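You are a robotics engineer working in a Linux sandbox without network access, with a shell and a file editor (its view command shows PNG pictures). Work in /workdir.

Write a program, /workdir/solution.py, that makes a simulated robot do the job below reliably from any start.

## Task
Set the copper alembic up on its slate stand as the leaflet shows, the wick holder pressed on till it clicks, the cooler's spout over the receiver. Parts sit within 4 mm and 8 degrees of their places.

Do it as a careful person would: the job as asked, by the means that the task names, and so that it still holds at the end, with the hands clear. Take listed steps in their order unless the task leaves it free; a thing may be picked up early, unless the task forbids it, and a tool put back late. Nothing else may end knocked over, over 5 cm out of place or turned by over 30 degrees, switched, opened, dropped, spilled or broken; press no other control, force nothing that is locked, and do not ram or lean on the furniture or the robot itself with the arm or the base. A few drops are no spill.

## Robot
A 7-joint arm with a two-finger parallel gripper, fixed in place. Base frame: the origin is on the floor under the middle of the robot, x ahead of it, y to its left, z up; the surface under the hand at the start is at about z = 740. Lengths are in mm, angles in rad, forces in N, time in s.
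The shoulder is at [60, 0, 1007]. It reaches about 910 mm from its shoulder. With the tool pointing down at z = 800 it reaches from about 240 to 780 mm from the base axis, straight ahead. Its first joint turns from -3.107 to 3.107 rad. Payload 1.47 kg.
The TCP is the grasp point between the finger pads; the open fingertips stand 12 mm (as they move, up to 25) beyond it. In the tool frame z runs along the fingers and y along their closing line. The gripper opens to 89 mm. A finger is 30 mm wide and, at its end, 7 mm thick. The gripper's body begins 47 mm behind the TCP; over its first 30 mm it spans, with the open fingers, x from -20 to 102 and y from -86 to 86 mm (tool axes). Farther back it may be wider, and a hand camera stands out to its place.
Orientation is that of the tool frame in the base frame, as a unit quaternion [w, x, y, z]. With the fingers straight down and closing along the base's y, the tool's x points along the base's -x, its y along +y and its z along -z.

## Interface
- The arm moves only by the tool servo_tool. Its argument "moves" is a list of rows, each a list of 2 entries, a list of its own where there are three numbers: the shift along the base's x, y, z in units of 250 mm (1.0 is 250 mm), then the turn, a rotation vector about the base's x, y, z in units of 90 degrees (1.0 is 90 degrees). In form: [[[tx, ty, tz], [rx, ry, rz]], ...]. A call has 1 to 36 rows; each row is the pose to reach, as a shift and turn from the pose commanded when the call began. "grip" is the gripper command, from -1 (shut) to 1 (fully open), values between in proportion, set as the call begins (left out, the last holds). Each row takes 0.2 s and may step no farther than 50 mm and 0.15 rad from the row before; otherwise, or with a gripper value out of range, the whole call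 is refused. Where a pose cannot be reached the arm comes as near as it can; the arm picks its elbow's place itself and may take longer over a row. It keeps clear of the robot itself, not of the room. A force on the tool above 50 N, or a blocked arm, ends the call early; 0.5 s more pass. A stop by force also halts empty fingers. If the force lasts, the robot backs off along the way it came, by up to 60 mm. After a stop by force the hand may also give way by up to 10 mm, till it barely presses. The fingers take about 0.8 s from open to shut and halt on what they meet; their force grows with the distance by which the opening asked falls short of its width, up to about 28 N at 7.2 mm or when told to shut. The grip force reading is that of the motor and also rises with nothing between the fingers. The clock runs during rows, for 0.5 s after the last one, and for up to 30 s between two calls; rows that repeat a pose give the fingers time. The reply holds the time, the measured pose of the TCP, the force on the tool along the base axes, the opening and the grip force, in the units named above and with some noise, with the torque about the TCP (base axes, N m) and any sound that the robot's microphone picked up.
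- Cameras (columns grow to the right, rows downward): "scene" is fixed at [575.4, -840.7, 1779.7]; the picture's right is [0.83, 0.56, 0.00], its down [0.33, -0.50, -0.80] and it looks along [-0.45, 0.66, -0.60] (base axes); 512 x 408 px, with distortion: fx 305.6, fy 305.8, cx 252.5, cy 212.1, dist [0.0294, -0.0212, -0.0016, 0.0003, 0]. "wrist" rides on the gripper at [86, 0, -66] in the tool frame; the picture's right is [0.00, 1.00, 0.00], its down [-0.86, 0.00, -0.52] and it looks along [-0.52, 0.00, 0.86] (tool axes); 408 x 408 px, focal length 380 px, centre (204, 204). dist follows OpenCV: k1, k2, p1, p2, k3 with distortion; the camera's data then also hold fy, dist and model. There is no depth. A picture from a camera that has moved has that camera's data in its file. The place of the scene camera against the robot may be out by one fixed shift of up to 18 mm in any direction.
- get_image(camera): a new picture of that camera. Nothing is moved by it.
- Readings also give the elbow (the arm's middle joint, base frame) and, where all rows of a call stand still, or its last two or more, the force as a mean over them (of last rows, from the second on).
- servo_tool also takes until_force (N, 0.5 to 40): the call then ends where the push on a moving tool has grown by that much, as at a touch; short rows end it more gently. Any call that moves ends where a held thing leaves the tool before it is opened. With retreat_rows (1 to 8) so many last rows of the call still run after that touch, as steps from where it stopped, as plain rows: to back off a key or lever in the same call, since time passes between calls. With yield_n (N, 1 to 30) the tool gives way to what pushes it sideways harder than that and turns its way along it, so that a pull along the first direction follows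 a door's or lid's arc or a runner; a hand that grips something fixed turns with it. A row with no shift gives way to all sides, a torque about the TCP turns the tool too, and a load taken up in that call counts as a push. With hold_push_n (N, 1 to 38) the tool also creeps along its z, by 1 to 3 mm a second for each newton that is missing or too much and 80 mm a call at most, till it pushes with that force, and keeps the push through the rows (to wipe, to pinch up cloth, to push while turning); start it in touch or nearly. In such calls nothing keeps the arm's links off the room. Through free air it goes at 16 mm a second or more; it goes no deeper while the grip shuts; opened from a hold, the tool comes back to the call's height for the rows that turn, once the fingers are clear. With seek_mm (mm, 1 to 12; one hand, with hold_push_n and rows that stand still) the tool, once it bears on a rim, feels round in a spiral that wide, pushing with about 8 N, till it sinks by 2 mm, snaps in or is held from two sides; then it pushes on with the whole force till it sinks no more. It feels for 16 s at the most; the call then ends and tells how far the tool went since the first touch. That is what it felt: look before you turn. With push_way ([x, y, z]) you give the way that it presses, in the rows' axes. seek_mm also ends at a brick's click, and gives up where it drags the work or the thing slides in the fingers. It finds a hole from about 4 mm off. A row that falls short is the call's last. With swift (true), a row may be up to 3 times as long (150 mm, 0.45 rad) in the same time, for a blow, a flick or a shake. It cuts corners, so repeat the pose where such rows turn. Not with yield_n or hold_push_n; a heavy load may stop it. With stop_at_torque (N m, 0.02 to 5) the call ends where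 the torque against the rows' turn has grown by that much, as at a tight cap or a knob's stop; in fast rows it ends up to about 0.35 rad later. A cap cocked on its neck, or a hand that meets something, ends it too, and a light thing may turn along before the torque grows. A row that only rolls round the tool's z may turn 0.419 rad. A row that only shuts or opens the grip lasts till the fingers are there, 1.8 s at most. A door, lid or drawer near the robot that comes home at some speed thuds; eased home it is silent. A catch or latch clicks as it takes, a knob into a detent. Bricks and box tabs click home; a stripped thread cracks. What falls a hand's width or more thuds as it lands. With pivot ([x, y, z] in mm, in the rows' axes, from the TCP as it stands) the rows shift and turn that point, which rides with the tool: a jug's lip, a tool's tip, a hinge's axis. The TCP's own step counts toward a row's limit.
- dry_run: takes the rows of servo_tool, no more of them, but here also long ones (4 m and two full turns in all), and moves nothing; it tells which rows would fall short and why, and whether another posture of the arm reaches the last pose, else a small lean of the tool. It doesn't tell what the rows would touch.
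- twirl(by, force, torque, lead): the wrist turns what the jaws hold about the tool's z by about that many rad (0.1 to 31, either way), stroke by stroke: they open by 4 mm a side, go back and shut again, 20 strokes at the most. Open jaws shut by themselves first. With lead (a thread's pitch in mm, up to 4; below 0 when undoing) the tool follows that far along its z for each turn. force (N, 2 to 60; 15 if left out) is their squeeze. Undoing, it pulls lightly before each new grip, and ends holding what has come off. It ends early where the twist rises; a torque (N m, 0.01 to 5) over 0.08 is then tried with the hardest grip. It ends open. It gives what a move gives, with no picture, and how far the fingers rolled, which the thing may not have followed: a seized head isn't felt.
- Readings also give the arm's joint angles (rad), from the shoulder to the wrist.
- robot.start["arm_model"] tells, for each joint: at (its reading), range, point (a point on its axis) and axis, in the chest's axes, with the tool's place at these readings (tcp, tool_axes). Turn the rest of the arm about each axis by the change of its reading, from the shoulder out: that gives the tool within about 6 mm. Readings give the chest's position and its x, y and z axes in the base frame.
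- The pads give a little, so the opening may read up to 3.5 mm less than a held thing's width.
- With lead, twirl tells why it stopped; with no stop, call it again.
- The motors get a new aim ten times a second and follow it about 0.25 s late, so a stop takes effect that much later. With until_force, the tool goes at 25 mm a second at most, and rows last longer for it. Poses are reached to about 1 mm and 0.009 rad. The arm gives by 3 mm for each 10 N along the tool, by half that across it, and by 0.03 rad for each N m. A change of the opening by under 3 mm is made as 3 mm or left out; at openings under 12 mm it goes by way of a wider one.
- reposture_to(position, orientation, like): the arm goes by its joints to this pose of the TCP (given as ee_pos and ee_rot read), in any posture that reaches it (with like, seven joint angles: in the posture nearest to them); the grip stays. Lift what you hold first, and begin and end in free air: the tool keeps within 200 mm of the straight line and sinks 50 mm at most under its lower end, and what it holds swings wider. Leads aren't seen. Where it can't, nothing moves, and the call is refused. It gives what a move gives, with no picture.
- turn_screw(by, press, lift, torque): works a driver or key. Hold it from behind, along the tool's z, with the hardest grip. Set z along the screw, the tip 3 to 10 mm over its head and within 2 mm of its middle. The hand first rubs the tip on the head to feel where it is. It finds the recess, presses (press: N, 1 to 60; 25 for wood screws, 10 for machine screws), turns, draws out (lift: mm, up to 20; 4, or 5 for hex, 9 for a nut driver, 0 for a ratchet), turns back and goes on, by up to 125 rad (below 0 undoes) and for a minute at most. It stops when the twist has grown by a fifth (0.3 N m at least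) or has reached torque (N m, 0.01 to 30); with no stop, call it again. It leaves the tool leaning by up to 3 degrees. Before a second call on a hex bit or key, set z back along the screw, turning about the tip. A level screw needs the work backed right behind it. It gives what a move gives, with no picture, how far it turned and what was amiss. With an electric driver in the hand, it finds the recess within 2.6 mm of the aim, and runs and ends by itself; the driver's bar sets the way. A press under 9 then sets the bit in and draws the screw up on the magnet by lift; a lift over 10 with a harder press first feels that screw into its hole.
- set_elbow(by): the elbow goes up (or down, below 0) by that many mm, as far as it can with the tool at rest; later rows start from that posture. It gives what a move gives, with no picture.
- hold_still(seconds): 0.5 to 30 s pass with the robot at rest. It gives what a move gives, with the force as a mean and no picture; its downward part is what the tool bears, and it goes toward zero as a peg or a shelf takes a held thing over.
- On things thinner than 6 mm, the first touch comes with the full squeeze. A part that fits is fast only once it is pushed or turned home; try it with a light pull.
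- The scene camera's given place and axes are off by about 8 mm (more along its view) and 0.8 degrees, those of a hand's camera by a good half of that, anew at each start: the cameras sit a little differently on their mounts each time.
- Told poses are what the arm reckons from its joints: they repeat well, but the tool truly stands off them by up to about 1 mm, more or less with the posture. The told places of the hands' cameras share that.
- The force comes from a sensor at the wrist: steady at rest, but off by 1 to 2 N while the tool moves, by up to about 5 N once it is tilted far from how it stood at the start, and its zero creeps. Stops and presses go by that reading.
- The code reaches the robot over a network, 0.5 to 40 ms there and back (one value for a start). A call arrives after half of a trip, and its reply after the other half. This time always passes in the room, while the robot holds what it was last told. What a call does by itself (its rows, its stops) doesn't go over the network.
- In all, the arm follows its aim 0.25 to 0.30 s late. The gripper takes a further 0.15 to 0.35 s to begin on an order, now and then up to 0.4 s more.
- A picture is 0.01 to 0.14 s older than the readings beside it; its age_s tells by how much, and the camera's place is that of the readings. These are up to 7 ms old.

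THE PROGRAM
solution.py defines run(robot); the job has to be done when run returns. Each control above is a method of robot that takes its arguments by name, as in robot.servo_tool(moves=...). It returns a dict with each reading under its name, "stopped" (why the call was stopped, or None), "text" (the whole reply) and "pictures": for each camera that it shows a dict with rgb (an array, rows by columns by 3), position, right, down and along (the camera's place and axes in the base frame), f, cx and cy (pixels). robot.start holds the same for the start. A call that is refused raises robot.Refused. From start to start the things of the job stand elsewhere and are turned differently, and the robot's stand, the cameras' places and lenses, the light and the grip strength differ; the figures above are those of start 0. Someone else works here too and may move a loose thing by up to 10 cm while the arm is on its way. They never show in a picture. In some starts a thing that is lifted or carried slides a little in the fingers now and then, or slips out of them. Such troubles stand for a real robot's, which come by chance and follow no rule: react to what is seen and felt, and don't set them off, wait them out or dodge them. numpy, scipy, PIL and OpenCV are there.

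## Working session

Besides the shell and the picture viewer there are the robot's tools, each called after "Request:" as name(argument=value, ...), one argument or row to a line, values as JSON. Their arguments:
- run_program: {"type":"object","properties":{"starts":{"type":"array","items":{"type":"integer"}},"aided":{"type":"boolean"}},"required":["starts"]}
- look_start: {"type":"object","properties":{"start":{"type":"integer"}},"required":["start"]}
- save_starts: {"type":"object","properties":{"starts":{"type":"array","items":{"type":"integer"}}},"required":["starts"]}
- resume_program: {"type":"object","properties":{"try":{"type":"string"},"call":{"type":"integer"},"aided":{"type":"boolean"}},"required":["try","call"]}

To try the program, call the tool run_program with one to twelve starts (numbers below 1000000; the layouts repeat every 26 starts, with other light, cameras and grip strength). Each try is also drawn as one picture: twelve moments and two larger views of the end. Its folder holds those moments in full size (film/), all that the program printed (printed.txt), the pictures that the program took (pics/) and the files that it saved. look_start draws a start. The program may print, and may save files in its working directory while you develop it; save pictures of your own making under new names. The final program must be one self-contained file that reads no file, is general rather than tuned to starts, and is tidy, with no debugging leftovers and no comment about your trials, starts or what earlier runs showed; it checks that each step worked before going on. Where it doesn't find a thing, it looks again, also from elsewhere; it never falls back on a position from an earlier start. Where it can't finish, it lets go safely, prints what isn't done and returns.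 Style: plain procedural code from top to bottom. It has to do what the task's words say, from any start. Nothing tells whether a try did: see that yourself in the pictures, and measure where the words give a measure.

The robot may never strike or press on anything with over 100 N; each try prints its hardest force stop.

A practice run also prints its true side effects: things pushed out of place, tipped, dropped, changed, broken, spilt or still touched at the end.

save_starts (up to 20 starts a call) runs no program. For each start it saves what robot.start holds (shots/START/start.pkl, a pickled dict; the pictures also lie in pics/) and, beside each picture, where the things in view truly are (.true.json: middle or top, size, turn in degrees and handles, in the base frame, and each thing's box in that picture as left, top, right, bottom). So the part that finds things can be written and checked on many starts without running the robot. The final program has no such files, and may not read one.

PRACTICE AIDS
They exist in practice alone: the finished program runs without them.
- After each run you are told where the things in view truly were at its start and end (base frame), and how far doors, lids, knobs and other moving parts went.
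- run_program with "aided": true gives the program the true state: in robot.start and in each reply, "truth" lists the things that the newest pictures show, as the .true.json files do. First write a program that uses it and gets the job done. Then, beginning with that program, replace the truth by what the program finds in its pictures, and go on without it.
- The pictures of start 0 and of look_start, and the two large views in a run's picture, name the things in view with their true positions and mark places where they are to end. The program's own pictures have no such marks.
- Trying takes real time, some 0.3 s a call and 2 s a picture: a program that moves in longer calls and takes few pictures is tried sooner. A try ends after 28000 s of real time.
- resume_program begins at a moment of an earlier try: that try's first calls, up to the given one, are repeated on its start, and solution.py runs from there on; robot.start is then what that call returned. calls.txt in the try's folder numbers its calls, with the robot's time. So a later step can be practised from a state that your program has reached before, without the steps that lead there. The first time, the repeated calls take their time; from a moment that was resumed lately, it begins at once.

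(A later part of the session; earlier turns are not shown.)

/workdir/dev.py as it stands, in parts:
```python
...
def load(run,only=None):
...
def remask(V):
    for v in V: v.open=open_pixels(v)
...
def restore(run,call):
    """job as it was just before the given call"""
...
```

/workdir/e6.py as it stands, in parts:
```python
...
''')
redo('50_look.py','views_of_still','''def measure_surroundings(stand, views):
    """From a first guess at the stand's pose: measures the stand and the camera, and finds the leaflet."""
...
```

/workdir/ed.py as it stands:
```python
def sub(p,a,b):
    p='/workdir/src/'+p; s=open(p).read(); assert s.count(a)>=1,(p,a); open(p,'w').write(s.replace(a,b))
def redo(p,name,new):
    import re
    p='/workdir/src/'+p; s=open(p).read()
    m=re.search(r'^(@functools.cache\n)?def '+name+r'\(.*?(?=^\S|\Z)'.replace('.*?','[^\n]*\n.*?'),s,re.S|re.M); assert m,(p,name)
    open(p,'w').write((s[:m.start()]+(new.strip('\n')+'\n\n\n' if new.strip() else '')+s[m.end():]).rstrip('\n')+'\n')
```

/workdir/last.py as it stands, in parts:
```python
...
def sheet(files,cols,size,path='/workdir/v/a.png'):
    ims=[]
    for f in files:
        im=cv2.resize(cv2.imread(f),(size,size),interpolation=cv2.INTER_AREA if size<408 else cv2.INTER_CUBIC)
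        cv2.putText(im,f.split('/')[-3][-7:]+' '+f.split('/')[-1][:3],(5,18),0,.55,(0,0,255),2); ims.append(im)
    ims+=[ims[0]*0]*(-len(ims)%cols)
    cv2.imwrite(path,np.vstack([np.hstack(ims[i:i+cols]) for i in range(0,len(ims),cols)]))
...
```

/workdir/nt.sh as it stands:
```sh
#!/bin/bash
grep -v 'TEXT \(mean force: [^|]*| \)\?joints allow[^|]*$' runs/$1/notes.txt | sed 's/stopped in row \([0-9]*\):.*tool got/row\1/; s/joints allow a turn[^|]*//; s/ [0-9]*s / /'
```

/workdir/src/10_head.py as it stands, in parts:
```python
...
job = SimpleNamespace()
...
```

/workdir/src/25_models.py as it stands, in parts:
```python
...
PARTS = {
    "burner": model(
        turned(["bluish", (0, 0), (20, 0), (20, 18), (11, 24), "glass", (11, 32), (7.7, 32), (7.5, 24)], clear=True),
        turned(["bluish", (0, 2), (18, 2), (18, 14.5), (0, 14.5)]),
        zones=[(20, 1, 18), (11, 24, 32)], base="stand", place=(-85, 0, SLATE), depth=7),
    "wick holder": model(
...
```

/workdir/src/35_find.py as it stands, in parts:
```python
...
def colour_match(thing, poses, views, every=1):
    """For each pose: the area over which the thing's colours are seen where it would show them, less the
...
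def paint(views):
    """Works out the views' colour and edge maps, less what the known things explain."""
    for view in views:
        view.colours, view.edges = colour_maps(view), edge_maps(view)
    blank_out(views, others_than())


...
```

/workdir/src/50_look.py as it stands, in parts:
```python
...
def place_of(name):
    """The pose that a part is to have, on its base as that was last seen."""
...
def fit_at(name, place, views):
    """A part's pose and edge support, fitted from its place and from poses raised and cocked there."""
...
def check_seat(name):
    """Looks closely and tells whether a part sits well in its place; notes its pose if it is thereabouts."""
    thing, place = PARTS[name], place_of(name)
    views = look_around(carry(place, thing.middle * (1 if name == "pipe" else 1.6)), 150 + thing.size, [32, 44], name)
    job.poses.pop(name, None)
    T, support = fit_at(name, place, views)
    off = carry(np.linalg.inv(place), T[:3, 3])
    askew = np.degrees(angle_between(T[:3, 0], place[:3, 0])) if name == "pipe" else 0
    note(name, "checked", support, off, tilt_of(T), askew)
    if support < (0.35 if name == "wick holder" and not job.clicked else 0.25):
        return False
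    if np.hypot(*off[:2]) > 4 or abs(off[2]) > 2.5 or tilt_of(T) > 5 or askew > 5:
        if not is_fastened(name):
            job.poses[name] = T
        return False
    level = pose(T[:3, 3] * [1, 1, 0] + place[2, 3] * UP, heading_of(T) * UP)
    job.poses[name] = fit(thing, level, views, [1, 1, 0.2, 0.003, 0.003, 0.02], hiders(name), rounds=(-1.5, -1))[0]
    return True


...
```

```bash
cd /workdir; for s in 63 82 84; do echo "== $s"; ./nt.sh 040_start$s | sed -n '/SPOIL/,$p' | cut -c1-150; done
```

```text
== 63
115 SPOIL burner True
120 burner gripped 21.9 22 [0.20 -0.40 1.30]
125 burner in hand 0.29 [0.64 -0.06 0.37] [0.02 0.07 -0.00]
128 burner lowered True [0.01 0.01 -0.37] [0.20 -0.30 0.30] [0.30 -0.10 -1.10]
131 TROUBLE test
162 wick holder checked 0.16 [-3.06 -2.97 6.7] 0.24 0
166 burner checked 0.23 [-2.21 -1.78 -1.25] 14.3 0
166 surveyed [] [wick holder]
170 burner located 0.80 <[211.9 610.1 740.5] t0.0>
170 burner plan True 1.03 22 17 <[210.8 605.3 789.2] t180.0> <[-1.11 -4.88 48.7] t180.0>
173 burner before the grip 0.35 0.35 <[211.9 610.1 740.5] t0.0>
176 burner gripped 21.6 22 [0.20 0.40 0.30]
178 burner in hand 0.29 [-0.18 -0.06 -0.07] [0.01 -0.06 -0.00]
182 burner in hand 0.30 [-0.06 -0.09 -0.04] [0.01 -0.01 -0.00]
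182 burner base seen 0.43 [-0.15 0.08 0.00]
186 burner lowered True [0.16 0.17 1.13] [0.10 0.00 0.30] [0.20 0.00 -0.60]
187 burner bore [0.16 0.17 1.03] [0.02 -0.08 0.00] [0.20 -0.70 4.20]
196 burner checked 0.31 [-0.40 0.39 0.83] 0.46 0
200 wick holder checked 0.48 [0.26 0.58 0.35] 0.13 0
204 stove located 1.09 <[332.3 410.5 752.7] t0.0>
204 stove plan True 0.01 57.0 17 <[332.3 410.5 791.4] t180.0> <[0.00 0.00 38.7] t180.0>
207 stove before the grip 0.37 0.37 <[332.4 410.6 752.7] t0.0>
210 stove gripped 57.6 57.0 [0.20 -0.60 0.10]
212 stove in hand 0.49 [0.37 -0.18 0.10] [0.02 0.05 0.00]
215 stove in hand 0.50 [0.09 -0.04 -0.01] [-0.00 0.02 0.00]
215 stove base seen 0.44 [0.11 0.22 -0.00]
219 stove lowered True [0.07 -0.49 0.89] [0.40 0.10 -2.00] [0.40 0.00 -2.00]
227 stove checked 0.41 [0.35 -0.32 0.87] 0.57 0
227 enough [burner wick holder stove]
== 82
111 SPOIL burner True
116 burner gripped 22.0 22 [0.20 -0.20 0.50]
120 burner in hand 0.28 [-0.29 0.14 -0.09] [0.00 -0.06 0.00]
123 burner lowered True [0.09 0.41 -0.43] [-0.10 -0.30 0.90] [0.20 0.40 -0.10]
126 TROUBLE test
157 wick holder checked 0.17 [1.17 -0.21 2.26] 19.8 0
161 burner checked 0.24 [1.15 1.08 -3.18] 0.89 0
161 surveyed [] [wick holder]
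166 burner located 0.75 <[394.9 623.8 741.1] t0.0>
166 burner plan True 1.07 22 17 <[392.3 619.5 789.9] t180.0> <[-2.66 -4.24 48.7] t180.0>
169 burner before the grip 0.31 0.31 <[395.0 623.7 741.1] t0.0>
172 burner gripped 22.0 22 [0.50 0.20 0.60]
174 burner in hand 0.27 [-0.21 0.07 -0.08] [-0.02 -0.06 0.00]
177 burner in hand 0.31 [-0.06 -0.15 -0.03] [0.04 -0.02 -0.00]
177 burner base seen 0.41 [0.27 -0.02 0.00]
181 burner lowered True [0.02 -0.31 1.36] [0.30 0.00 0.90] [0.20 0.30 -0.40]
182 burner bore [0.02 -0.31 1.36] [0.32 -0.18 0.11] [1.00 0.20 4.10]
191 burner checked 0.31 [0.14 -0.21 0.68] 0.24 0
195 wick holder checked 0.47 [-0.09 0.58 -0.12] 0.25 0
199 stove located 1.06 <[284.6 491.4 752.4] t0.0>
199 stove plan True 0.01 57.0 17 <[284.6 491.4 791.2] t180.0> <[0.00 -0.00 38.7] t180.0>
202 stove before the grip 0.40 0.39 <[284.5 491.4 752.5] t0.0>
205 stove gripped 58.0 57.0 [0.00 1.00 0.50]
207 stove in hand 0.46 [0.17 -0.13 0.06] [0.02 -0.00 -0.00]
210 stove in hand 0.46 [0.04 0.40 0.02] [-0.04 -0.03 0.00]
210 stove base seen 0.42 [0.15 0.07 -0.00]
214 stove lowered True [0.57 -0.63 0.43] [0.30 0.30 -1.50] [0.20 0.30 -1.70]
222 stove checked 0.39 [-0.78 -0.48 0.42] 0.96 0
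222 enough [burner wick holder stove]
== 84
104 SPOIL burner True
109 burner gripped 22.1 22 [0.50 0.00 2.30]
114 burner in hand 0.32 [-1.56 -0.05 -1.54] [-0.00 -1.03 -0.00]
117 burner lowered True [0.06 0.19 1.29] [0.10 0.20 0.10] [-0.20 0.40 -0.40]
120 TROUBLE test
152 wick holder checked 0.15 [-1.00 0.09 3.19] 0.38 0
156 burner checked 0.25 [0.66 -0.13 -2.52] 13.0 0
156 surveyed [] [wick holder]
162 burner located 0.52 <[412.6 409.7 782.6] t47.5>
168 burner searched None
168 TROUBLE the burner isn't to be found
218 stand support 0.42
218 surveyed [] [wick holder]
222 burner located 0.80 <[677.1 185.3 752.5] t0.0>
222 burner plan True 1.04 22 17 <[672.5 183.4 801.3] t180.0> <[-4.61 -1.95 48.7] t180.0>
225 burner before the grip 0.33 0.33 <[677.0 185.4 752.5] t0.0>
228 burner gripped 22.1 22 [-0.20 0.70 0.40]
230 burner in hand 0.30 [-0.12 0.03 0.02] [0.00 -0.06 0.00]
234 burner in hand 0.30 [-0.13 -0.17 -0.08] [0.01 -0.04 -0.00]
234 burner base seen 0.42 [0.12 -0.15 0.00]
238 burner lowered True [0.13 0.38 0.94] [-0.40 0.10 0.70] [0.00 0.50 -0.30]
246 burner checked 0.30 [0.05 0.39 0.77] 0.12 0
250 wick holder checked 0.46 [-0.20 0.33 0.33] 0.24 0
254 stove located 1.06 <[261.1 410.9 752.5] t0.0>
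254 stove plan True 0.00 57.0 17 <[261.1 410.9 791.2] t180.0> <[0.00 0.00 38.7] t180.0>
257 stove before the grip 0.38 0.38 <[261.1 411.0 752.5] t0.0>
260 stove gripped 58.0 57.0 [-0.20 0.10 0.40]
262 stove in hand 0.39 [0.32 0.02 0.14] [0.00 0.01 0.00]
265 stove in hand 0.37 [0.06 0.14 -0.05] [-0.00 0.02 0.00]
265 stove base seen 0.41 [0.17 -0.13 0.00]
269 stove lowered True [0.20 -0.18 1.03] [0.20 0.20 -1.40] [0.00 0.30 -1.50]
270 stove bore [0.30 0.02 0.93] [-0.11 -0.04 -0.00] [0.80 1.00 0.50]
278 stove checked 0.40 [0.63 -0.40 0.98] 0.39 0
278 enough [burner wick holder stove]
```

```bash
cd /workdir; grep -h " checked " runs/0{20,36,39,40}_*/notes.txt | python3 -c "
import sys,re,collections
d=collections.defaultdict(list)
for l in sys.stdin:
    m=re.match(r'\d+ \d+s (.*) checked (\S+)',l); d[m[1]].append(float(m[2]))
for k,v in d.items(): v=sorted(v); print(k,len(v),v[:8],'median',v[len(v)//2])
"
cat > t22.py <<'P'
exec(open('/workdir/dev.py').read())
def note(*a): pass
import os
for d in sorted(glob.glob('runs/0[34][069]_*')):
    if not os.path.exists(d+'/notes.txt'): continue
    run=d.split('/')[1]
    if run[:3] not in ('036','039','040'): continue
    for l in open(d+'/notes.txt'):
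        if ' burner checked ' in l:
            c=int(l.split()[0]); V=restore(run,c+1)[-2:]
            job.poses={k:v for k,v in job.poses.items() if k not in('burner','wick holder')}
            remask(V); P=place_of('burner'); T,s=fit_at('burner',P,V); paint(V)
            print(run,c,'%.2f colour %.2f at place %.2f'%(s,colour_match(PARTS['burner'],T[None],V)[0],colour_match(PARTS['burner'],P[None],V)[0]))
P
OMP_NUM_THREADS=1 timeout 570 python3 t22.py
```

```text
burner 32 [0.23, 0.24, 0.25, 0.3, 0.31, 0.31, 0.31, 0.32] median 0.35
wick holder 35 [0.15, 0.16, 0.17, 0.26, 0.28, 0.34, 0.42, 0.43] median 0.46
stove 26 [0.35, 0.36, 0.37, 0.37, 0.37, 0.37, 0.38, 0.38] median 0.39
boiler 23 [0.39, 0.39, 0.4, 0.4, 0.41, 0.42, 0.42, 0.42] median 0.43
column 23 [0.38, 0.38, 0.39, 0.39, 0.4, 0.4, 0.4, 0.4] median 0.41
herb insert 25 [0.37, 0.37, 0.38, 0.38, 0.4, 0.4, 0.4, 0.4] median 0.42
dome 28 [0.39, 0.39, 0.4, 0.41, 0.41, 0.41, 0.42, 0.42] median 0.43
receiver 51 [0.33, 0.33, 0.34, 0.34, 0.34, 0.34, 0.34, 0.35] median 0.38
cooler 27 [0.39, 0.4, 0.4, 0.41, 0.41, 0.41, 0.41, 0.41] median 0.42
coil 25 [0.18, 0.39, 0.39, 0.4, 0.4, 0.4, 0.4, 0.4] median 0.42
pipe 46 [0.33, 0.33, 0.35, 0.35, 0.35, 0.35, 0.35, 0.36] median 0.39
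036_start42 69 0.34 colour 0.00 at place 0.01
036_start43 73 0.36 colour 0.01 at place 0.01
036_start44 98 0.35 colour 0.01 at place 0.01
036_start45 74 0.33 colour 0.01 at place 0.01
036_start46 71 0.35 colour 0.00 at place 0.00
036_start48 72 0.36 colour 0.01 at place 0.00
036_start49 82 0.34 colour 0.02 at place 0.01
036_start53 71 0.32 colour 0.01 at place 0.01
036_start55 72 0.36 colour 0.00 at place 0.00
036_start57 77 0.37 colour 0.01 at place 0.00
036_start60 86 0.35 colour 0.01 at place 0.01
036_start61 68 0.37 colour 0.01 at place 0.00
039_start63 76 0.37 colour 0.04 at place 0.01
039_start76 78 0.34 colour 0.00 at place 0.00
039_start82 79 0.36 colour 0.01 at place 0.01
039_start84 70 0.34 colour 0.02 at place 0.01
040_start63 78 0.35 colour 0.04 at place 0.01
040_start63 166 0.23 colour 0.00 at place 0.00
040_start63 196 0.31 colour 0.03 at place 0.01
040_start82 74 0.37 colour 0.01 at place 0.01
040_start82 161 0.24 colour 0.00 at place 0.00
040_start82 191 0.31 colour 0.00 at place 0.00
040_start84 70 0.34 colour 0.02 at place 0.01
040_start84 156 0.25 colour 0.00 at place 0.00
040_start84 246 0.30 colour 0.01 at place 0.01
```

```bash
cd /workdir; grep -E "wick holder checked 0\.(2|3)" runs/0*/notes.txt | cut -c1-150; grep -E " checked 0\.(2|30|31)" runs/0*/notes.txt | grep -v "wick holder" | cut -c1-150
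```

```text
runs/016_start1/notes.txt:500 51s wick holder checked 0.24 [-2.64 3.20 -0.34] 0.25 0
runs/016_start2/notes.txt:111 27s wick holder checked 0.29 [-1.08 -1.84 3.03] 1.63 0
runs/020_start36/notes.txt:135 35s wick holder checked 0.26 [2.61 -0.49 -2.64] 0.73 0
runs/020_start37/notes.txt:118 32s wick holder checked 0.28 [0.67 1.19 -6.3] 0.53 0
runs/020_start39/notes.txt:118 38s wick holder checked 0.34 [-1.67 -0.84 4.38] 20.1 0
runs/021_start36/notes.txt:105 31s wick holder checked 0.27 [0.08 -0.06 -5.4] 0.13 0
runs/021_start39/notes.txt:120 38s wick holder checked 0.23 [-0.60 -0.42 -6.3] 0.56 0
runs/024_start36/notes.txt:26 1s wick holder checked 0.22 [0.16 -0.46 3.99] 0.54 0
runs/016_start1/notes.txt:504 52s burner checked 0.31 [3.84 -4.04 -2.72] 0.84 0
runs/016_start2/notes.txt:169 38s burner checked 0.30 [0.15 0.36 1.33] 0.23 0
runs/016_start2/notes.txt:260 67s burner checked 0.30 [0.00 0.52 0.76] 0.21 0
runs/016_start2/notes.txt:352 95s burner checked 0.31 [0.21 0.65 0.90] 0.23 0
runs/016_start21/notes.txt:491 61s burner checked 0.22 [2.87 -3.22 -1.84] 0.90 0
runs/020_start41/notes.txt:71 27s burner checked 0.31 [-0.05 -0.44 1.04] 0.48 0
runs/029_start41/notes.txt:69 26s burner checked 0.30 [-0.25 0.57 0.77] 0.26 0
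runs/035_start41/notes.txt:32 12s coil checked 0.28 [-0.25 0.24 -0.23] 0.73 0
runs/035_start41/notes.txt:45 17s pipe checked 0.22 [0.51 -0.95 -1.96] 0.91 0.98
runs/035_start41/notes.txt:134 33s coil checked 0.30 [3.49 0.11 0.14] 3.37 0
runs/040_start63/notes.txt:166 49s burner checked 0.23 [-2.21 -1.78 -1.25] 14.3 0
runs/040_start63/notes.txt:196 64s burner checked 0.31 [-0.40 0.39 0.83] 0.46 0
runs/040_start82/notes.txt:161 48s burner checked 0.24 [1.15 1.08 -3.18] 0.89 0
runs/040_start82/notes.txt:191 64s burner checked 0.31 [0.14 -0.21 0.68] 0.24 0
runs/040_start84/notes.txt:156 45s burner checked 0.25 [0.66 -0.13 -2.52] 13.0 0
runs/040_start84/notes.txt:246 85s burner checked 0.30 [0.05 0.39 0.77] 0.12 0
```

```bash
cd /workdir; python3 - <<'P'
exec(open('ed.py').read())
sub('50_look.py','and not job.clicked else 0.25):','and not job.clicked else 0.27):')
P
python3 final.py; cp solution.py v/sol_041.py; rm -rf v/src_041; cp -r src v/src_041; grep -n "open(\|pickle\|truth\|note(" solution.py
```

```text
unused top: set()
job attrs never read: set()
2022 lines; longest 120
```

Request:
run_program(
  starts=[65,67,68,69,70,71,72,74,75,79,81,83],
)

```text
start 65: the program ran to its end; ended at 644 s after 407 calls; force stops 0; side effects: none; picture: runs/041_start65/film.png
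truly, at the start (base frame, mm): glass spirit burner middle [386.0, 135.0, 764.0], turned 27.0 degrees; slotted iron stove middle [190.0, 349.0, 784.0], turned 50.0 degrees; round copper boiler middle [194.0, 508.0, 793.0], turned -118.0 degrees; copper herb column middle [262.0, 429.0, 781.0], turned -132.0 degrees; packed herb insert middle [404.0, 525.0, 778.0], turned 41.0 degrees; copper onion dome middle [394.0, 765.0, 763.0], turned 128.0 degrees; blue banded receiver middle [300.0, 260.0, 777.0], turned -60.0 degrees; spouted copper cooler middle [614.0, 175.0, 789.0], turned 164.0 degrees; copper cooling coil middle [684.0, 111.0, 804.0], turned 49.0 degrees; swan neck pipe middle [509.0, 375.0, 817.0], turned -45.0 degrees; slate alembic stand middle [438.0, 311.0, 801.0], turned -45.0 degrees; alembic parts board middle [431.0, 304.0, 789.0], turned -45.0 degrees; alembic leaflet middle [612.0, 579.0, 873.0], turned -42.0 degrees
truly, at the end (base frame, mm): slotted iron stove middle [378.0, 371.0, 802.0], turned 35.0 degrees; round copper boiler middle [377.0, 371.0, 869.0], turned -148.0 degrees; copper herb column middle [377.0, 371.0, 929.0], turned -146.0 degrees; copper onion dome middle [377.0, 372.0, 982.0], turned -89.0 degrees; blue banded receiver middle [513.0, 237.0, 795.0], turned 105.0 degrees; spouted copper cooler middle [480.0, 269.0, 874.0], turned -45.0 degrees; copper cooling coil middle [469.0, 280.0, 893.0], turned 79.0 degrees; swan neck pipe middle [423.0, 326.0, 994.0], turned -45.0 degrees
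The alembic is set up.

start 67: the program ran to its end; ended at 1620 s after 964 calls; force stops 0; side effects: none; picture: runs/041_start67/film.png
truly, at the start (base frame, mm): glass spirit burner middle [374.0, 261.0, 768.0], turned -67.0 degrees; slotted iron stove middle [205.0, 381.0, 780.0], turned -119.0 degrees; round copper boiler middle [140.0, 555.0, 793.0], turned 121.0 degrees; copper herb column middle [323.0, 602.0, 781.0], turned 71.0 degrees; packed herb insert middle [255.0, 326.0, 771.0], turned 122.0 degrees; copper onion dome middle [267.0, 689.0, 785.0], turned -59.0 degrees; blue banded receiver middle [541.0, 131.0, 777.0], turned -94.0 degrees; spouted copper cooler middle [696.0, 296.0, 789.0], turned 16.0 degrees; copper cooling coil middle [727.0, 81.0, 764.0], turned 42.0 degrees; swan neck pipe middle [509.0, 446.0, 817.0], turned -45.0 degrees; brass wick holder middle [246.0, 457.0, 763.0], turned -61.0 degrees
truly, at the end (base frame, mm): slotted iron stove middle [378.0, 442.0, 802.0], turned -105.0 degrees; round copper boiler middle [379.0, 442.0, 869.0], turned 91.0 degrees; copper herb column middle [380.0, 442.0, 929.0], turned -141.0 degrees; copper onion dome middle [379.0, 442.0, 982.0], turned -75.0 degrees; blue banded receiver middle [513.0, 308.0, 795.0], turned 26.0 degrees; spouted copper cooler middle [482.0, 340.0, 874.0], turned -45.0 degrees; copper cooling coil middle [472.0, 352.0, 893.0], turned 46.0 degrees; swan neck pipe middle [426.0, 397.0, 994.0], turned -45.0 degrees
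Trouble: the burner slipped out of the fingers.
Trouble: the burner isn't to be found.
Trouble: the burner isn't to be found.
Trouble: the burner isn't to be found.
Trouble: the burner isn't to be found.
Trouble: the burner isn't to be found.
Trouble: the column slipped out of the fingers.
The alembic is set up.

start 68: the program ran to its end; ended at 595 s after 382 calls; force stops 0; side effects: none; picture: runs/041_start68/film.png
truly, at the start (base frame, mm): glass spirit burner middle [397.0, 270.0, 768.0], turned 122.0 degrees; slotted iron stove middle [281.0, 662.0, 779.0], turned -134.0 degrees; round copper boiler middle [232.0, 518.0, 793.0], turned -45.0 degrees; copper herb column middle [467.0, 517.0, 781.0], turned -108.0 degrees; packed herb insert middle [314.0, 455.0, 778.0], turned 11.0 degrees; copper onion dome middle [166.0, 446.0, 785.0], turned 65.0 degrees; blue banded receiver middle [562.0, 50.0, 777.0], turned 46.0 degrees; spouted copper cooler middle [645.0, 161.0, 789.0], turned 0.0 degrees; copper cooling coil middle [727.0, 70.0, 796.0], turned -109.0 degrees; swan neck pipe middle [544.0, 410.0, 817.0], turned -45.0 degrees; brass wick holder middle [383.0, 495.0, 763.0], turned -8.0 degrees; slate alembic stand middle [474.0, 347.0, 801.0], turned -45.0 degrees; alembic parts board middle [467.0, 340.0, 789.0], turned -45.0 degrees
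truly, at the end (base frame, mm): slotted iron stove middle [414.0, 406.0, 802.0], turned -179.0 degrees; round copper boiler middle [414.0, 407.0, 869.0], turned -74.0 degrees; copper herb column middle [413.0, 407.0, 929.0], turned -123.0 degrees; copper onion dome middle [413.0, 407.0, 982.0], turned 36.0 degrees; blue banded receiver middle [548.0, 272.0, 795.0], turned 77.0 degrees; spouted copper cooler middle [516.0, 305.0, 874.0], turned -45.0 degrees; copper cooling coil middle [505.0, 316.0, 893.0], turned -33.0 degrees; swan neck pipe middle [460.0, 361.0, 994.0], turned -45.0 degrees
The alembic is set up.

start 69: the program ran to its end; ended at 656 s after 429 calls; force stops 0; side effects: none; picture: runs/041_start69/film.png
truly, at the start (base frame, mm): glass spirit burner middle [377.0, 318.0, 768.0], turned -87.0 degrees; slotted iron stove middle [381.0, 593.0, 784.0], turned -126.0 degrees; round copper boiler middle [191.0, 545.0, 793.0], turned -63.0 degrees; copper herb column middle [314.0, 530.0, 781.0], turned 37.0 degrees; packed herb insert middle [273.0, 594.0, 778.0], turned 113.0 degrees; copper onion dome middle [327.0, 699.0, 785.0], turned 109.0 degrees; blue banded receiver middle [618.0, 197.0, 777.0], turned 89.0 degrees; spouted copper cooler middle [713.0, 302.0, 789.0], turned -94.0 degrees; copper cooling coil middle [736.0, 97.0, 764.0], turned -44.0 degrees; swan neck pipe middle [544.0, 481.0, 817.0], turned -45.0 degrees; brass wick holder middle [518.0, 168.0, 763.0], turned 50.0 degrees; slate alembic stand middle [474.0, 417.0, 801.0], turned -45.0 degrees; alembic parts board middle [467.0, 410.0, 789.0], turned -45.0 degrees
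truly, at the end (base frame, mm): slotted iron stove middle [414.0, 478.0, 802.0], turned -141.0 degrees; round copper boiler middle [413.0, 478.0, 869.0], turned -96.0 degrees; copper herb column middle [413.0, 479.0, 929.0], turned 22.0 degrees; copper onion dome middle [413.0, 479.0, 982.0], turned 95.0 degrees; blue banded receiver middle [548.0, 343.0, 795.0], turned 148.0 degrees; spouted copper cooler middle [516.0, 375.0, 874.0], turned -45.0 degrees; copper cooling coil middle [505.0, 386.0, 893.0], turned -164.0 degrees; swan neck pipe middle [459.0, 433.0, 994.0], turned -45.0 degrees
The alembic is set up.

start 70: the program ran to its end; ended at 608 s after 398 calls; force stops 0; side effects: none; picture: runs/041_start70/film.png
truly, at the start (base frame, mm): glass spirit burner middle [312.0, 280.0, 764.0], turned -52.0 degrees; slotted iron stove middle [116.0, 499.0, 784.0], turned 79.0 degrees; round copper boiler middle [211.0, 440.0, 793.0], turned -44.0 degrees; copper herb column middle [323.0, 209.0, 763.0], turned 141.0 degrees; packed herb insert middle [396.0, 594.0, 778.0], turned 80.0 degrees; copper onion dome middle [217.0, 575.0, 785.0], turned 134.0 degrees; blue banded receiver middle [469.0, 205.0, 777.0], turned -9.0 degrees; spouted copper cooler middle [631.0, 249.0, 789.0], turned -132.0 degrees; copper cooling coil middle [692.0, 115.0, 792.0], turned 41.0 degrees; swan neck pipe middle [509.0, 446.0, 817.0], turned -45.0 degrees
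truly, at the end (base frame, mm): slotted iron stove middle [378.0, 442.0, 802.0], turned 49.0 degrees; round copper boiler middle [377.0, 442.0, 869.0], turned -59.0 degrees; copper herb column middle [377.0, 443.0, 929.0], turned 65.0 degrees; copper onion dome middle [377.0, 443.0, 982.0], turned 119.0 degrees; blue banded receiver middle [513.0, 308.0, 795.0], turned 111.0 degrees; spouted copper cooler middle [481.0, 340.0, 874.0], turned -45.0 degrees; copper cooling coil middle [471.0, 352.0, 893.0], turned 71.0 degrees; swan neck pipe middle [424.0, 398.0, 994.0], turned -44.0 degrees
The alembic is set up.

start 71: the program ran to its end; ended at 615 s after 398 calls; force stops 0; side effects: none; picture: runs/041_start71/film.png
truly, at the start (base frame, mm): glass spirit burner middle [119.0, 565.0, 768.0], turned 99.0 degrees; slotted iron stove middle [226.0, 516.0, 784.0], turned -45.0 degrees; round copper boiler middle [204.0, 634.0, 793.0], turned -19.0 degrees; copper herb column middle [306.0, 588.0, 781.0], turned 146.0 degrees; packed herb insert middle [254.0, 399.0, 771.0], turned -13.0 degrees; copper onion dome middle [292.0, 766.0, 785.0], turned 73.0 degrees; blue banded receiver middle [557.0, 133.0, 777.0], turned 112.0 degrees; spouted copper cooler middle [640.0, 353.0, 789.0], turned -75.0 degrees; copper cooling coil middle [638.0, 207.0, 804.0], turned -11.0 degrees; swan neck pipe middle [509.0, 516.0, 817.0], turned -45.0 degrees
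truly, at the end (base frame, mm): slotted iron stove middle [378.0, 512.0, 802.0], turned -60.0 degrees; round copper boiler middle [379.0, 512.0, 869.0], turned -34.0 degrees; copper herb column middle [380.0, 512.0, 929.0], turned 131.0 degrees; copper onion dome middle [379.0, 512.0, 982.0], turned 61.0 degrees; blue banded receiver middle [513.0, 378.0, 795.0], turned 142.0 degrees; spouted copper cooler middle [481.0, 410.0, 874.0], turned -45.0 degrees; copper cooling coil middle [470.0, 420.0, 893.0], turned 19.0 degrees; swan neck pipe middle [424.0, 466.0, 994.0], turned -45.0 degrees
The alembic is set up.

start 72: the program ran to its end; ended at 652 s after 427 calls; force stops 0; side effects: none; picture: runs/041_start72/film.png
truly, at the start (base frame, mm): glass spirit burner middle [375.0, 273.0, 768.0], turned -100.0 degrees; slotted iron stove middle [257.0, 360.0, 784.0], turned -38.0 degrees; round copper boiler middle [218.0, 583.0, 784.0], turned 49.0 degrees; copper herb column middle [177.0, 442.0, 781.0], turned 160.0 degrees; packed herb insert middle [421.0, 506.0, 778.0], turned -45.0 degrees; copper onion dome middle [389.0, 605.0, 785.0], turned 170.0 degrees; blue banded receiver middle [562.0, 73.0, 777.0], turned -112.0 degrees; spouted copper cooler middle [779.0, 216.0, 789.0], turned -17.0 degrees; copper cooling coil middle [808.0, 37.0, 764.0], turned -134.0 degrees; swan neck pipe middle [580.0, 375.0, 817.0], turned -45.0 degrees; brass wick holder middle [470.0, 520.0, 763.0], turned 30.0 degrees
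truly, at the end (base frame, mm): slotted iron stove middle [449.0, 371.0, 802.0], turned -53.0 degrees; round copper boiler middle [448.0, 371.0, 869.0], turned -97.0 degrees; copper herb column middle [449.0, 370.0, 929.0], turned 129.0 degrees; copper onion dome middle [448.0, 370.0, 982.0], turned 154.0 degrees; blue banded receiver middle [583.0, 237.0, 795.0], turned -82.0 degrees; spouted copper cooler middle [552.0, 269.0, 874.0], turned -45.0 degrees; copper cooling coil middle [541.0, 279.0, 893.0], turned 157.0 degrees; swan neck pipe middle [495.0, 324.0, 994.0], turned -44.0 degrees
The alembic is set up.

start 74: the program ran to its end; ended at 1640 s after 1088 calls; force stops 0; side effects: none; picture: runs/041_start74/film.png
truly, at the start (base frame, mm): glass spirit burner middle [426.0, 507.0, 768.0], turned -17.0 degrees; slotted iron stove middle [344.0, 422.0, 784.0], turned -134.0 degrees; round copper boiler middle [289.0, 605.0, 787.0], turned -142.0 degrees; copper herb column middle [487.0, 552.0, 781.0], turned -114.0 degrees; packed herb insert middle [547.0, 245.0, 778.0], turned -106.0 degrees; copper onion dome middle [425.0, 658.0, 785.0], turned -157.0 degrees; blue banded receiver middle [609.0, 147.0, 777.0], turned 111.0 degrees; spouted copper cooler middle [793.0, 257.0, 789.0], turned 54.0 degrees; copper cooling coil middle [718.0, 72.0, 804.0], turned -125.0 degrees; swan neck pipe middle [650.0, 446.0, 817.0], turned -45.0 degrees
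truly, at the end (base frame, mm): slotted iron stove middle [520.0, 442.0, 802.0], turned -134.0 degrees; round copper boiler middle [519.0, 442.0, 869.0], turned 137.0 degrees; copper herb column middle [519.0, 442.0, 929.0], turned -129.0 degrees; copper onion dome middle [520.0, 441.0, 982.0], turned -135.0 degrees; blue banded receiver middle [654.0, 308.0, 795.0], turned 170.0 degrees; spouted copper cooler middle [622.0, 339.0, 874.0], turned -45.0 degrees; copper cooling coil middle [611.0, 350.0, 893.0], turned -95.0 degrees; swan neck pipe middle [565.0, 396.0, 994.0], turned -45.0 degrees
Trouble: the boiler slipped out of the fingers.
Trouble: the dome slipped out of the fingers.
Trouble: the pipe can't be brought into its place.
Trouble: the pipe can't be brought into its place.
Trouble: the pipe can't be brought into its place.
The alembic is set up.

start 75: the program ran to its end; ended at 754 s after 473 calls; force stops 0; side effects: none; picture: runs/041_start75/film.png
truly, at the start (base frame, mm): glass spirit burner middle [403.0, 258.0, 763.0], turned 111.0 degrees; slotted iron stove middle [363.0, 352.0, 784.0], turned -104.0 degrees; round copper boiler middle [288.0, 457.0, 793.0], turned -19.0 degrees; copper herb column middle [466.0, 494.0, 781.0], turned 50.0 degrees; packed herb insert middle [488.0, 613.0, 771.0], turned -70.0 degrees; copper onion dome middle [367.0, 573.0, 785.0], turned -1.0 degrees; blue banded receiver middle [658.0, -51.0, 757.0], turned 132.0 degrees; spouted copper cooler middle [794.0, 147.0, 789.0], turned 18.0 degrees; copper cooling coil middle [760.0, 28.0, 804.0], turned -70.0 degrees; swan neck pipe middle [650.0, 375.0, 817.0], turned -45.0 degrees; brass wick holder middle [393.0, 480.0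, 763.0], turned -114.0 degrees
truly, at the end (base frame, mm): slotted iron stove middle [520.0, 371.0, 802.0], turned -109.0 degrees; round copper boiler middle [519.0, 370.0, 869.0], turned -49.0 degrees; copper herb column middle [519.0, 370.0, 929.0], turned 36.0 degrees; copper onion dome middle [519.0, 369.0, 982.0], turned -31.0 degrees; blue banded receiver middle [654.0, 236.0, 795.0], turned 39.0 degrees; spouted copper cooler middle [623.0, 268.0, 874.0], turned -45.0 degrees; copper cooling coil middle [612.0, 279.0, 893.0], turned -40.0 degrees; swan neck pipe middle [566.0, 324.0, 994.0], turned -44.0 degrees
Trouble: the wick holder slipped out of the fingers.
The alembic is set up.

start 79: the program ran to its end; ended at 2009 s after 1233 calls; force stops 0; side effects: alembic coil on the floor; picture: runs/041_start79/film.png
truly, at the start (base frame, mm): glass spirit burner middle [539.0, 202.0, 768.0], turned 60.0 degrees; slotted iron stove middle [467.0, 272.0, 784.0], turned 21.0 degrees; round copper boiler middle [286.0, 554.0, 793.0], turned 133.0 degrees; copper herb column middle [399.0, 478.0, 781.0], turned -45.0 degrees; packed herb insert middle [296.0, 446.0, 778.0], turned 55.0 degrees; copper onion dome middle [337.0, 741.0, 762.0], turned -130.0 degrees; blue banded receiver middle [687.0, 135.0, 777.0], turned 158.0 degrees; spouted copper cooler middle [774.0, 214.0, 789.0], turned -32.0 degrees; copper cooling coil middle [755.0, 105.0, 804.0], turned -133.0 degrees; swan neck pipe middle [615.0, 410.0, 817.0], turned -45.0 degrees; brass wick holder middle [422.0, 565.0, 763.0], turned -155.0 degrees
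truly, at the end (base frame, mm): slotted iron stove middle [484.0, 406.0, 802.0], turned 21.0 degrees; round copper boiler middle [485.0, 407.0, 869.0], turned 101.0 degrees; copper herb column middle [485.0, 406.0, 929.0], turned -60.0 degrees; copper onion dome middle [485.0, 406.0, 982.0], turned 46.0 degrees; blue banded receiver middle [619.0, 272.0, 795.0], turned -128.0 degrees; spouted copper cooler middle [588.0, 305.0, 874.0], turned -45.0 degrees; copper cooling coil middle [84.0, -351.0, 24.0], turned -24.0 degrees; swan neck pipe middle [615.0, 410.0, 817.0], turned -45.0 degrees
Trouble: the coil slipped out of the fingers.
Trouble: the coil isn't to be found.
Trouble: the coil isn't to be found.
Trouble: the coil isn't to be found.
Trouble: the coil isn't to be found.
Trouble: the coil isn't to be found.
Trouble: the coil isn't to be found.
Trouble: the coil isn't to be found.
Not in place: coil, pipe.

start 81: the program ran to its end; ended at 611 s after 396 calls; force stops 0; side effects: none; picture: runs/041_start81/film.png
truly, at the start (base frame, mm): glass spirit burner middle [483.0, 183.0, 768.0], turned -4.0 degrees; slotted iron stove middle [368.0, 453.0, 784.0], turned -44.0 degrees; round copper boiler middle [267.0, 482.0, 793.0], turned -45.0 degrees; copper herb column middle [189.0, 392.0, 774.0], turned 162.0 degrees; packed herb insert middle [456.0, 516.0, 778.0], turned 13.0 degrees; copper onion dome middle [396.0, 602.0, 785.0], turned -93.0 degrees; blue banded receiver middle [667.0, 190.0, 777.0], turned 11.0 degrees; spouted copper cooler middle [401.0, 244.0, 789.0], turned 53.0 degrees; copper cooling coil middle [651.0, 19.0, 804.0], turned -128.0 degrees; swan neck pipe middle [580.0, 375.0, 817.0], turned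 -45.0 degrees; brass wick holder middle [505.0, 469.0, 763.0], turned 101.0 degrees; slate alembic stand middle [509.0, 311.0, 801.0], turned -45.0 degrees; alembic parts board middle [502.0, 304.0, 789.0], turned -45.0 degrees; alembic leaflet middle [671.0, 625.0, 873.0], turned -31.0 degrees
truly, at the end (base frame, mm): slotted iron stove middle [449.0, 372.0, 802.0], turned -44.0 degrees; round copper boiler middle [449.0, 371.0, 869.0], turned -75.0 degrees; copper herb column middle [448.0, 371.0, 929.0], turned 166.0 degrees; copper onion dome middle [448.0, 371.0, 982.0], turned -104.0 degrees; blue banded receiver middle [584.0, 237.0, 795.0], turned 85.0 degrees; spouted copper cooler middle [552.0, 269.0, 874.0], turned -45.0 degrees; copper cooling coil middle [541.0, 280.0, 893.0], turned -97.0 degrees; swan neck pipe middle [495.0, 325.0, 994.0], turned -45.0 degrees
The alembic is set up.

start 83: the program ran to its end; ended at 687 s after 437 calls; force stops 0; side effects: none; picture: runs/041_start83/film.png
truly, at the start (base frame, mm): glass spirit burner middle [549.0, 367.0, 768.0], turned -158.0 degrees; slotted iron stove middle [333.0, 583.0, 784.0], turned -36.0 degrees; round copper boiler middle [85.0, 561.0, 793.0], turned -95.0 degrees; copper herb column middle [286.0, 724.0, 764.0], turned -39.0 degrees; packed herb insert middle [319.0, 247.0, 778.0], turned -179.0 degrees; copper onion dome middle [186.0, 635.0, 785.0], turned -91.0 degrees; blue banded receiver middle [381.0, 161.0, 777.0], turned -50.0 degrees; spouted copper cooler middle [584.0, 272.0, 789.0], turned -45.0 degrees; copper cooling coil middle [605.0, 152.0, 804.0], turned 147.0 degrees; swan neck pipe middle [438.0, 446.0, 817.0], turned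 -45.0 degrees; brass wick holder middle [396.0, 534.0, 763.0], turned -119.0 degrees; slate alembic stand middle [368.0, 382.0, 801.0], turned -45.0 degrees; alembic parts board middle [360.0, 375.0, 789.0], turned -45.0 degrees
truly, at the end (base frame, mm): slotted iron stove middle [307.0, 442.0, 802.0], turned -51.0 degrees; round copper boiler middle [307.0, 442.0, 869.0], turned -125.0 degrees; copper herb column middle [307.0, 442.0, 929.0], turned 54.0 degrees; copper onion dome middle [307.0, 442.0, 982.0], turned -107.0 degrees; blue banded receiver middle [442.0, 308.0, 795.0], turned 130.0 degrees; spouted copper cooler middle [410.0, 340.0, 874.0], turned -45.0 degrees; copper cooling coil middle [399.0, 350.0, 893.0], turned 177.0 degrees; swan neck pipe middle [353.0, 396.0, 994.0], turned -45.0 degrees
The alembic is set up.
```

```bash
cd /workdir; cat last.py; cat raw.py; head -c 1500 runs/041_start79/calls.txt; echo; grep -n "left the tool\|thud" runs/041_start{79,67,74}/calls.txt | cut -c1-300; ls runs/041_start79 runs/041_start79/film; ls runs/041_start79/pics | head -5
```

```text
# last.py run n [skip]: the last n wrist pictures of a run
import sys,glob,cv2,numpy as np
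def sheet(files,cols,size,path='/workdir/v/a.png'):
    ims=[]
    for f in files:
        im=cv2.resize(cv2.imread(f),(size,size),interpolation=cv2.INTER_AREA if size<408 else cv2.INTER_CUBIC)
        cv2.putText(im,f.split('/')[-3][-7:]+' '+f.split('/')[-1][:3],(5,18),0,.55,(0,0,255),2); ims.append(im)
    ims+=[ims[0]*0]*(-len(ims)%cols)
    cv2.imwrite(path,np.vstack([np.hstack(ims[i:i+cols]) for i in range(0,len(ims),cols)]))
if __name__=='__main__':
    fs=sorted(glob.glob(f'/workdir/runs/{sys.argv[1]}/pics/*_wrist.png')); n=int(sys.argv[2])
    sheet(fs[-n:],min(n,4),340)
# offline access to a run that has only pictures
exec(open('/workdir/dev.py').read())
import json
def raw_view(f,opening=FULL_OPENING):
    p=json.load(open(f[:-4]+'.json')); p['rgb']=cv2.imread(f)[:,:,::-1].copy()
    job.tool=told_pose(p)@np.linalg.inv(job.mount); job.opening=opening
    v=make_view(p); v.call=int(f.split('/')[-1][:3]); return v
def raw(run,stand_xy,heading=-45):
    fs=sorted(glob.glob(f'/workdir/runs/{run}/pics/*_wrist.png'))
    p=json.load(open(fs[0][:-4]+'.json'))
    job.mount=pose([86,0,-66],Rotation.from_matrix(np.c_[[0,1,0],[-0.856,0,-0.517],[-0.517,0,0.856]]).as_rotvec())
    import os
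    sp='/workdir/shots/%s/start.pkl'%run.split('start')[1]
    if os.path.exists(sp): prepare(SimpleNamespace(start=pickle.load(open(sp,'rb'))))
    job.mount_error=np.eye(4); job.poses={}; job.held=None; job.table=740.; job.margin=3
    F={int(f.split('/')[-1][:3]):f for f in fs}
    V=[raw_view(f) for f in fs[1:22]]
    S=pose([*stand_xy,752],np.radians(heading)*UP)
    S=measure_stand(S,V,(14,10,6,4,-2,-1.5)); S=measure_stand(S,V,(6,-2,-1.5,-1.2,-1))
    job.slate_colour=slate_colour(V[2:]); print('stand',S[:3,3],np.degrees(heading_of(S)))
    return F,S
1 2.2 s reposture_to
2 2.2 s get_image
3 5.0 s reposture_to
4 5.0 s get_image
5 8.4 s reposture_to
6 8.4 s get_image
7 10.3 s reposture_to
8 10.3 s get_image
9 12.3 s reposture_to
10 12.3 s get_image
11 16.8 s reposture_to
12 16.8 s get_image
13 19.6 s reposture_to
14 19.6 s get_image
15 22.3 s reposture_to
16 22.3 s get_image
17 27.9 s reposture_to
18 27.9 s get_image
19 33.9 s reposture_to
20 33.9 s get_image
21 36.4 s reposture_to
22 36.4 s get_image
23 42.5 s reposture_to
24 42.5 s get_image
25 45.7 s reposture_to
26 45.7 s get_image
27 48.8 s reposture_to
28 48.8 s get_image
29 53.5 s reposture_to
30 53.6 s get_image
31 59.6 s reposture_to
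32 59.6 s get_image
33 61.6 s reposture_to
34 61.6 s get_image
35 64.3 s reposture_to
36 64.3 s get_image
37 67.5 s reposture_to
38 67.6 s get_image
39 70.8 s reposture_to
40 70.9 s get_image
41 72.6 s reposture_to
42 72.6 s get_image
43 76.0 s reposture_to
44 76.0 s get_image
45 79.4 s reposture_to
46 79.5 s get_image
47 95.0 s reposture_to
48 95.0 s get_image
49 98.4 s reposture_to
50 98.4 s get_image
51 101.7 s reposture_to
52 103.1 s servo_tool
53 103.1 s get_image
54 104.6 s servo_tool
55 107.0 s servo_tool
56 108.4 s servo_tool
57 110.6 s servo_tool
58 110.6 s get_image
59 112.5 s reposture_to
60 114.5 s reposture_to
61 116.5 s reposture_to
62 116.6 s get_image
63 117.7 s servo_tool
64 119.4 s servo_tool
65 120.2 s servo_tool
66 122.9 s servo_tool
67 123.7 s servo_tool
68 125.1 s servo_tool
69 127.2 s servo_tool
70 128.8 s repost
runs/041_start79:
calls.txt
film
film.png
pics
printed.txt
solution.py

runs/041_start79/film:
00_0s.png
01_49s.png
02_115s.png
03_189s.png
04_292s.png
05_456s.png
06_702s.png
07_866s.png
08_1070s.png
09_1325s.png
10_1633s.png
11_2009s.png
000_scene.json
000_scene.png
000_wrist.json
000_wrist.png
002_wrist.json
```

View /workdir/runs/041_start79/film.png

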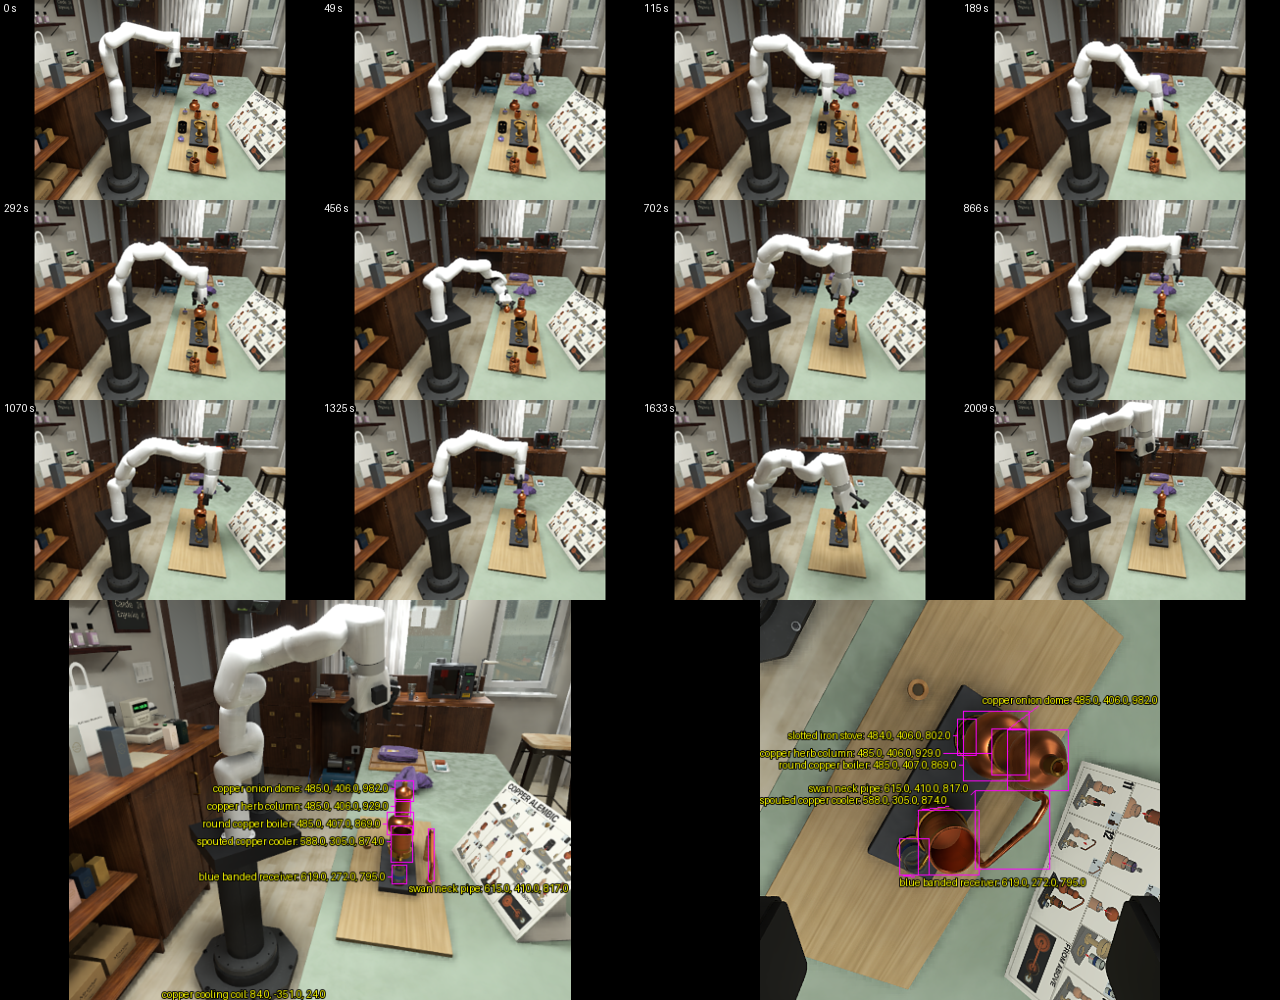

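```bash
cd /workdir; awk '$1>=345 && $1<=420 {printf "%s:%s:%s ", $1,$2,$4} END{print ""}' runs/041_start79/calls.txt; python3 - <<'P'
import glob,json,numpy as np
fs=sorted(glob.glob('runs/041_start79/pics/*_wrist.png'),key=lambda f:int(f.split('/')[-1].split('_')[0]))
for f in fs:
    n=int(f.split('/')[-1].split('_')[0])
    if 345<=n<=420: p=json.load(open(f[:-4]+'.json')); print(n,np.round(p['position']),np.round(p['along'],2))
P
```

```text
345:563.6:get_image 346:565.2:reposture_to 347:567.1:reposture_to 348:567.1:get_image 349:568.3:servo_tool 350:570.0:servo_tool 351:570.8:servo_tool 352:574.7:servo_tool 353:575.5:servo_tool 354:576.9:servo_tool 355:578.9:servo_tool 356:580.9:reposture_to 357:582.1:servo_tool 358:582.1:get_image 359:585.2:reposture_to 360:585.3:get_image 361:588.1:reposture_to 362:589.1:reposture_to 363:589.2:get_image 364:590.4:reposture_to 365:591.8:reposture_to 366:593.3:reposture_to 367:594.2:reposture_to 368:594.2:get_image 369:596.4:reposture_to 370:596.5:get_image 371:601.5:reposture_to 372:601.5:get_image 373:606.2:reposture_to 374:608.0:servo_tool 375:608.1:get_image 376:609.6:servo_tool 377:612.0:servo_tool 378:613.8:servo_tool 379:616.0:servo_tool 380:616.0:get_image 381:618.7:reposture_to 382:620.4:reposture_to 383:621.5:reposture_to 384:623.2:reposture_to 385:624.6:reposture_to 386:626.6:servo_tool 387:626.6:get_image 388:630.8:reposture_to 389:630.8:get_image 390:635.3:reposture_to 391:635.4:get_image 392:637.4:reposture_to 393:637.4:get_image 394:640.8:reposture_to 395:640.8:get_image 396:645.5:reposture_to 397:645.5:get_image 398:648.6:reposture_to 399:648.7:get_image 400:651.4:reposture_to 401:651.4:get_image 402:654.9:reposture_to 403:655.0:get_image 404:657.9:reposture_to 405:657.9:get_image 406:660.4:reposture_to 407:660.4:get_image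 408:666.6:reposture_to 409:666.6:get_image 410:669.3:reposture_to 411:669.3:get_image 412:672.3:reposture_to 413:674.2:reposture_to 414:674.2:get_image 415:677.3:reposture_to 416:677.4:get_image 417:681.8:reposture_to 418:681.8:get_image 419:685.0:reposture_to 420:685.0:get_image 
346 [734.  50. 931.] [-0.27  0.46 -0.85]
351 [640. 218. 933.] [ 0.27 -0.46 -0.85]
356 [732. 146. 927.] [-0.33 -0.08 -0.94]
361 [742. 149. 918.] [-0.33 -0.08 -0.94]
363 [620. 329. 932.] [-0.   -0.34 -0.94]
375 [619. 368. 964.] [ 0.   -0.53 -0.85]
377 [680. 162. 942.] [-0.34  0.6  -0.72]
379 [760. 106. 974.] [ 0.    0.53 -0.85]
381 [705. 320. 974.] [ 0.27 -0.46 -0.85]
384 [804. 262. 934.] [-0.25 -0.23 -0.94]
389 [812. 269. 925.] [-0.25 -0.23 -0.94]
393 [ 637.  349. 1012.] [-0.29 -0.17 -0.94]
403 [ 675.  370. 1082.] [-0.45 -0.26 -0.85]
405 [ 446.  390. 1054.] [ 0.6  -0.35 -0.72]
408 [ 555.  254. 1005.] [ 0.31  0.18 -0.93]
413 [698. 284. 990.] [-0.53  0.   -0.85]
416 [701. 199. 982.] [ 0.27 -0.45 -0.85]
418 [754.  -5. 982.] [-0.    0.53 -0.85]
```

```bash
cd /workdir; cat > pp.py <<'P'
# pp.py run t0 t1 [size cols]: wrist pictures between two robot times
import sys,glob,json,numpy as np
from last import sheet
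def table(run):
    fs=sorted(glob.glob(f'/workdir/runs/{run}/pics/*_wrist.png'),key=lambda f:int(f.split('/')[-1].split('_')[0]))[1:]
    cs=[l.split() for l in open(f'/workdir/runs/{run}/calls.txt') if 'get_image' in l]
    assert len(fs)==len(cs),(len(fs),len(cs))
    return [(int(c[0]),float(c[1]),f) for c,f in zip(cs,fs)]
if __name__=='__main__':
    rows=[r for r in table(sys.argv[1]) if float(sys.argv[2])<=r[1]<=float(sys.argv[3])]
    for c,t,f in rows: p=json.load(open(f[:-4]+'.json')); print(c,t,f.split('/')[-1][:4],np.round(p['position']),np.round(p['along'],2))
    sheet([r[2] for r in rows],int(sys.argv[5]) if len(sys.argv)>5 else 4,int(sys.argv[4]) if len(sys.argv)>4 else 300)
P
python3 pp.py 041_start79 595 640
```

```text
370 596.5 416_ [701. 199. 982.] [ 0.27 -0.45 -0.85]
372 601.5 418_ [754.  -5. 982.] [-0.    0.53 -0.85]
375 608.1 421_ [827. 151. 981.] [-0.43 -0.28 -0.86]
380 616.0 426_ [827. 151. 970.] [-0.43 -0.28 -0.86]
387 626.6 433_ [ 693.  259. 1301.] [-0.31  0.18 -0.93]
389 630.8 436_ [ 606.  229. 1108.] [ 0.46 -0.26 -0.85]
391 635.4 438_ [ 787.  -90. 1107.] [ 0.    0.53 -0.85]
393 637.4 440_ [ 788.  335. 1107.] [ 0.01 -0.54 -0.84]
```

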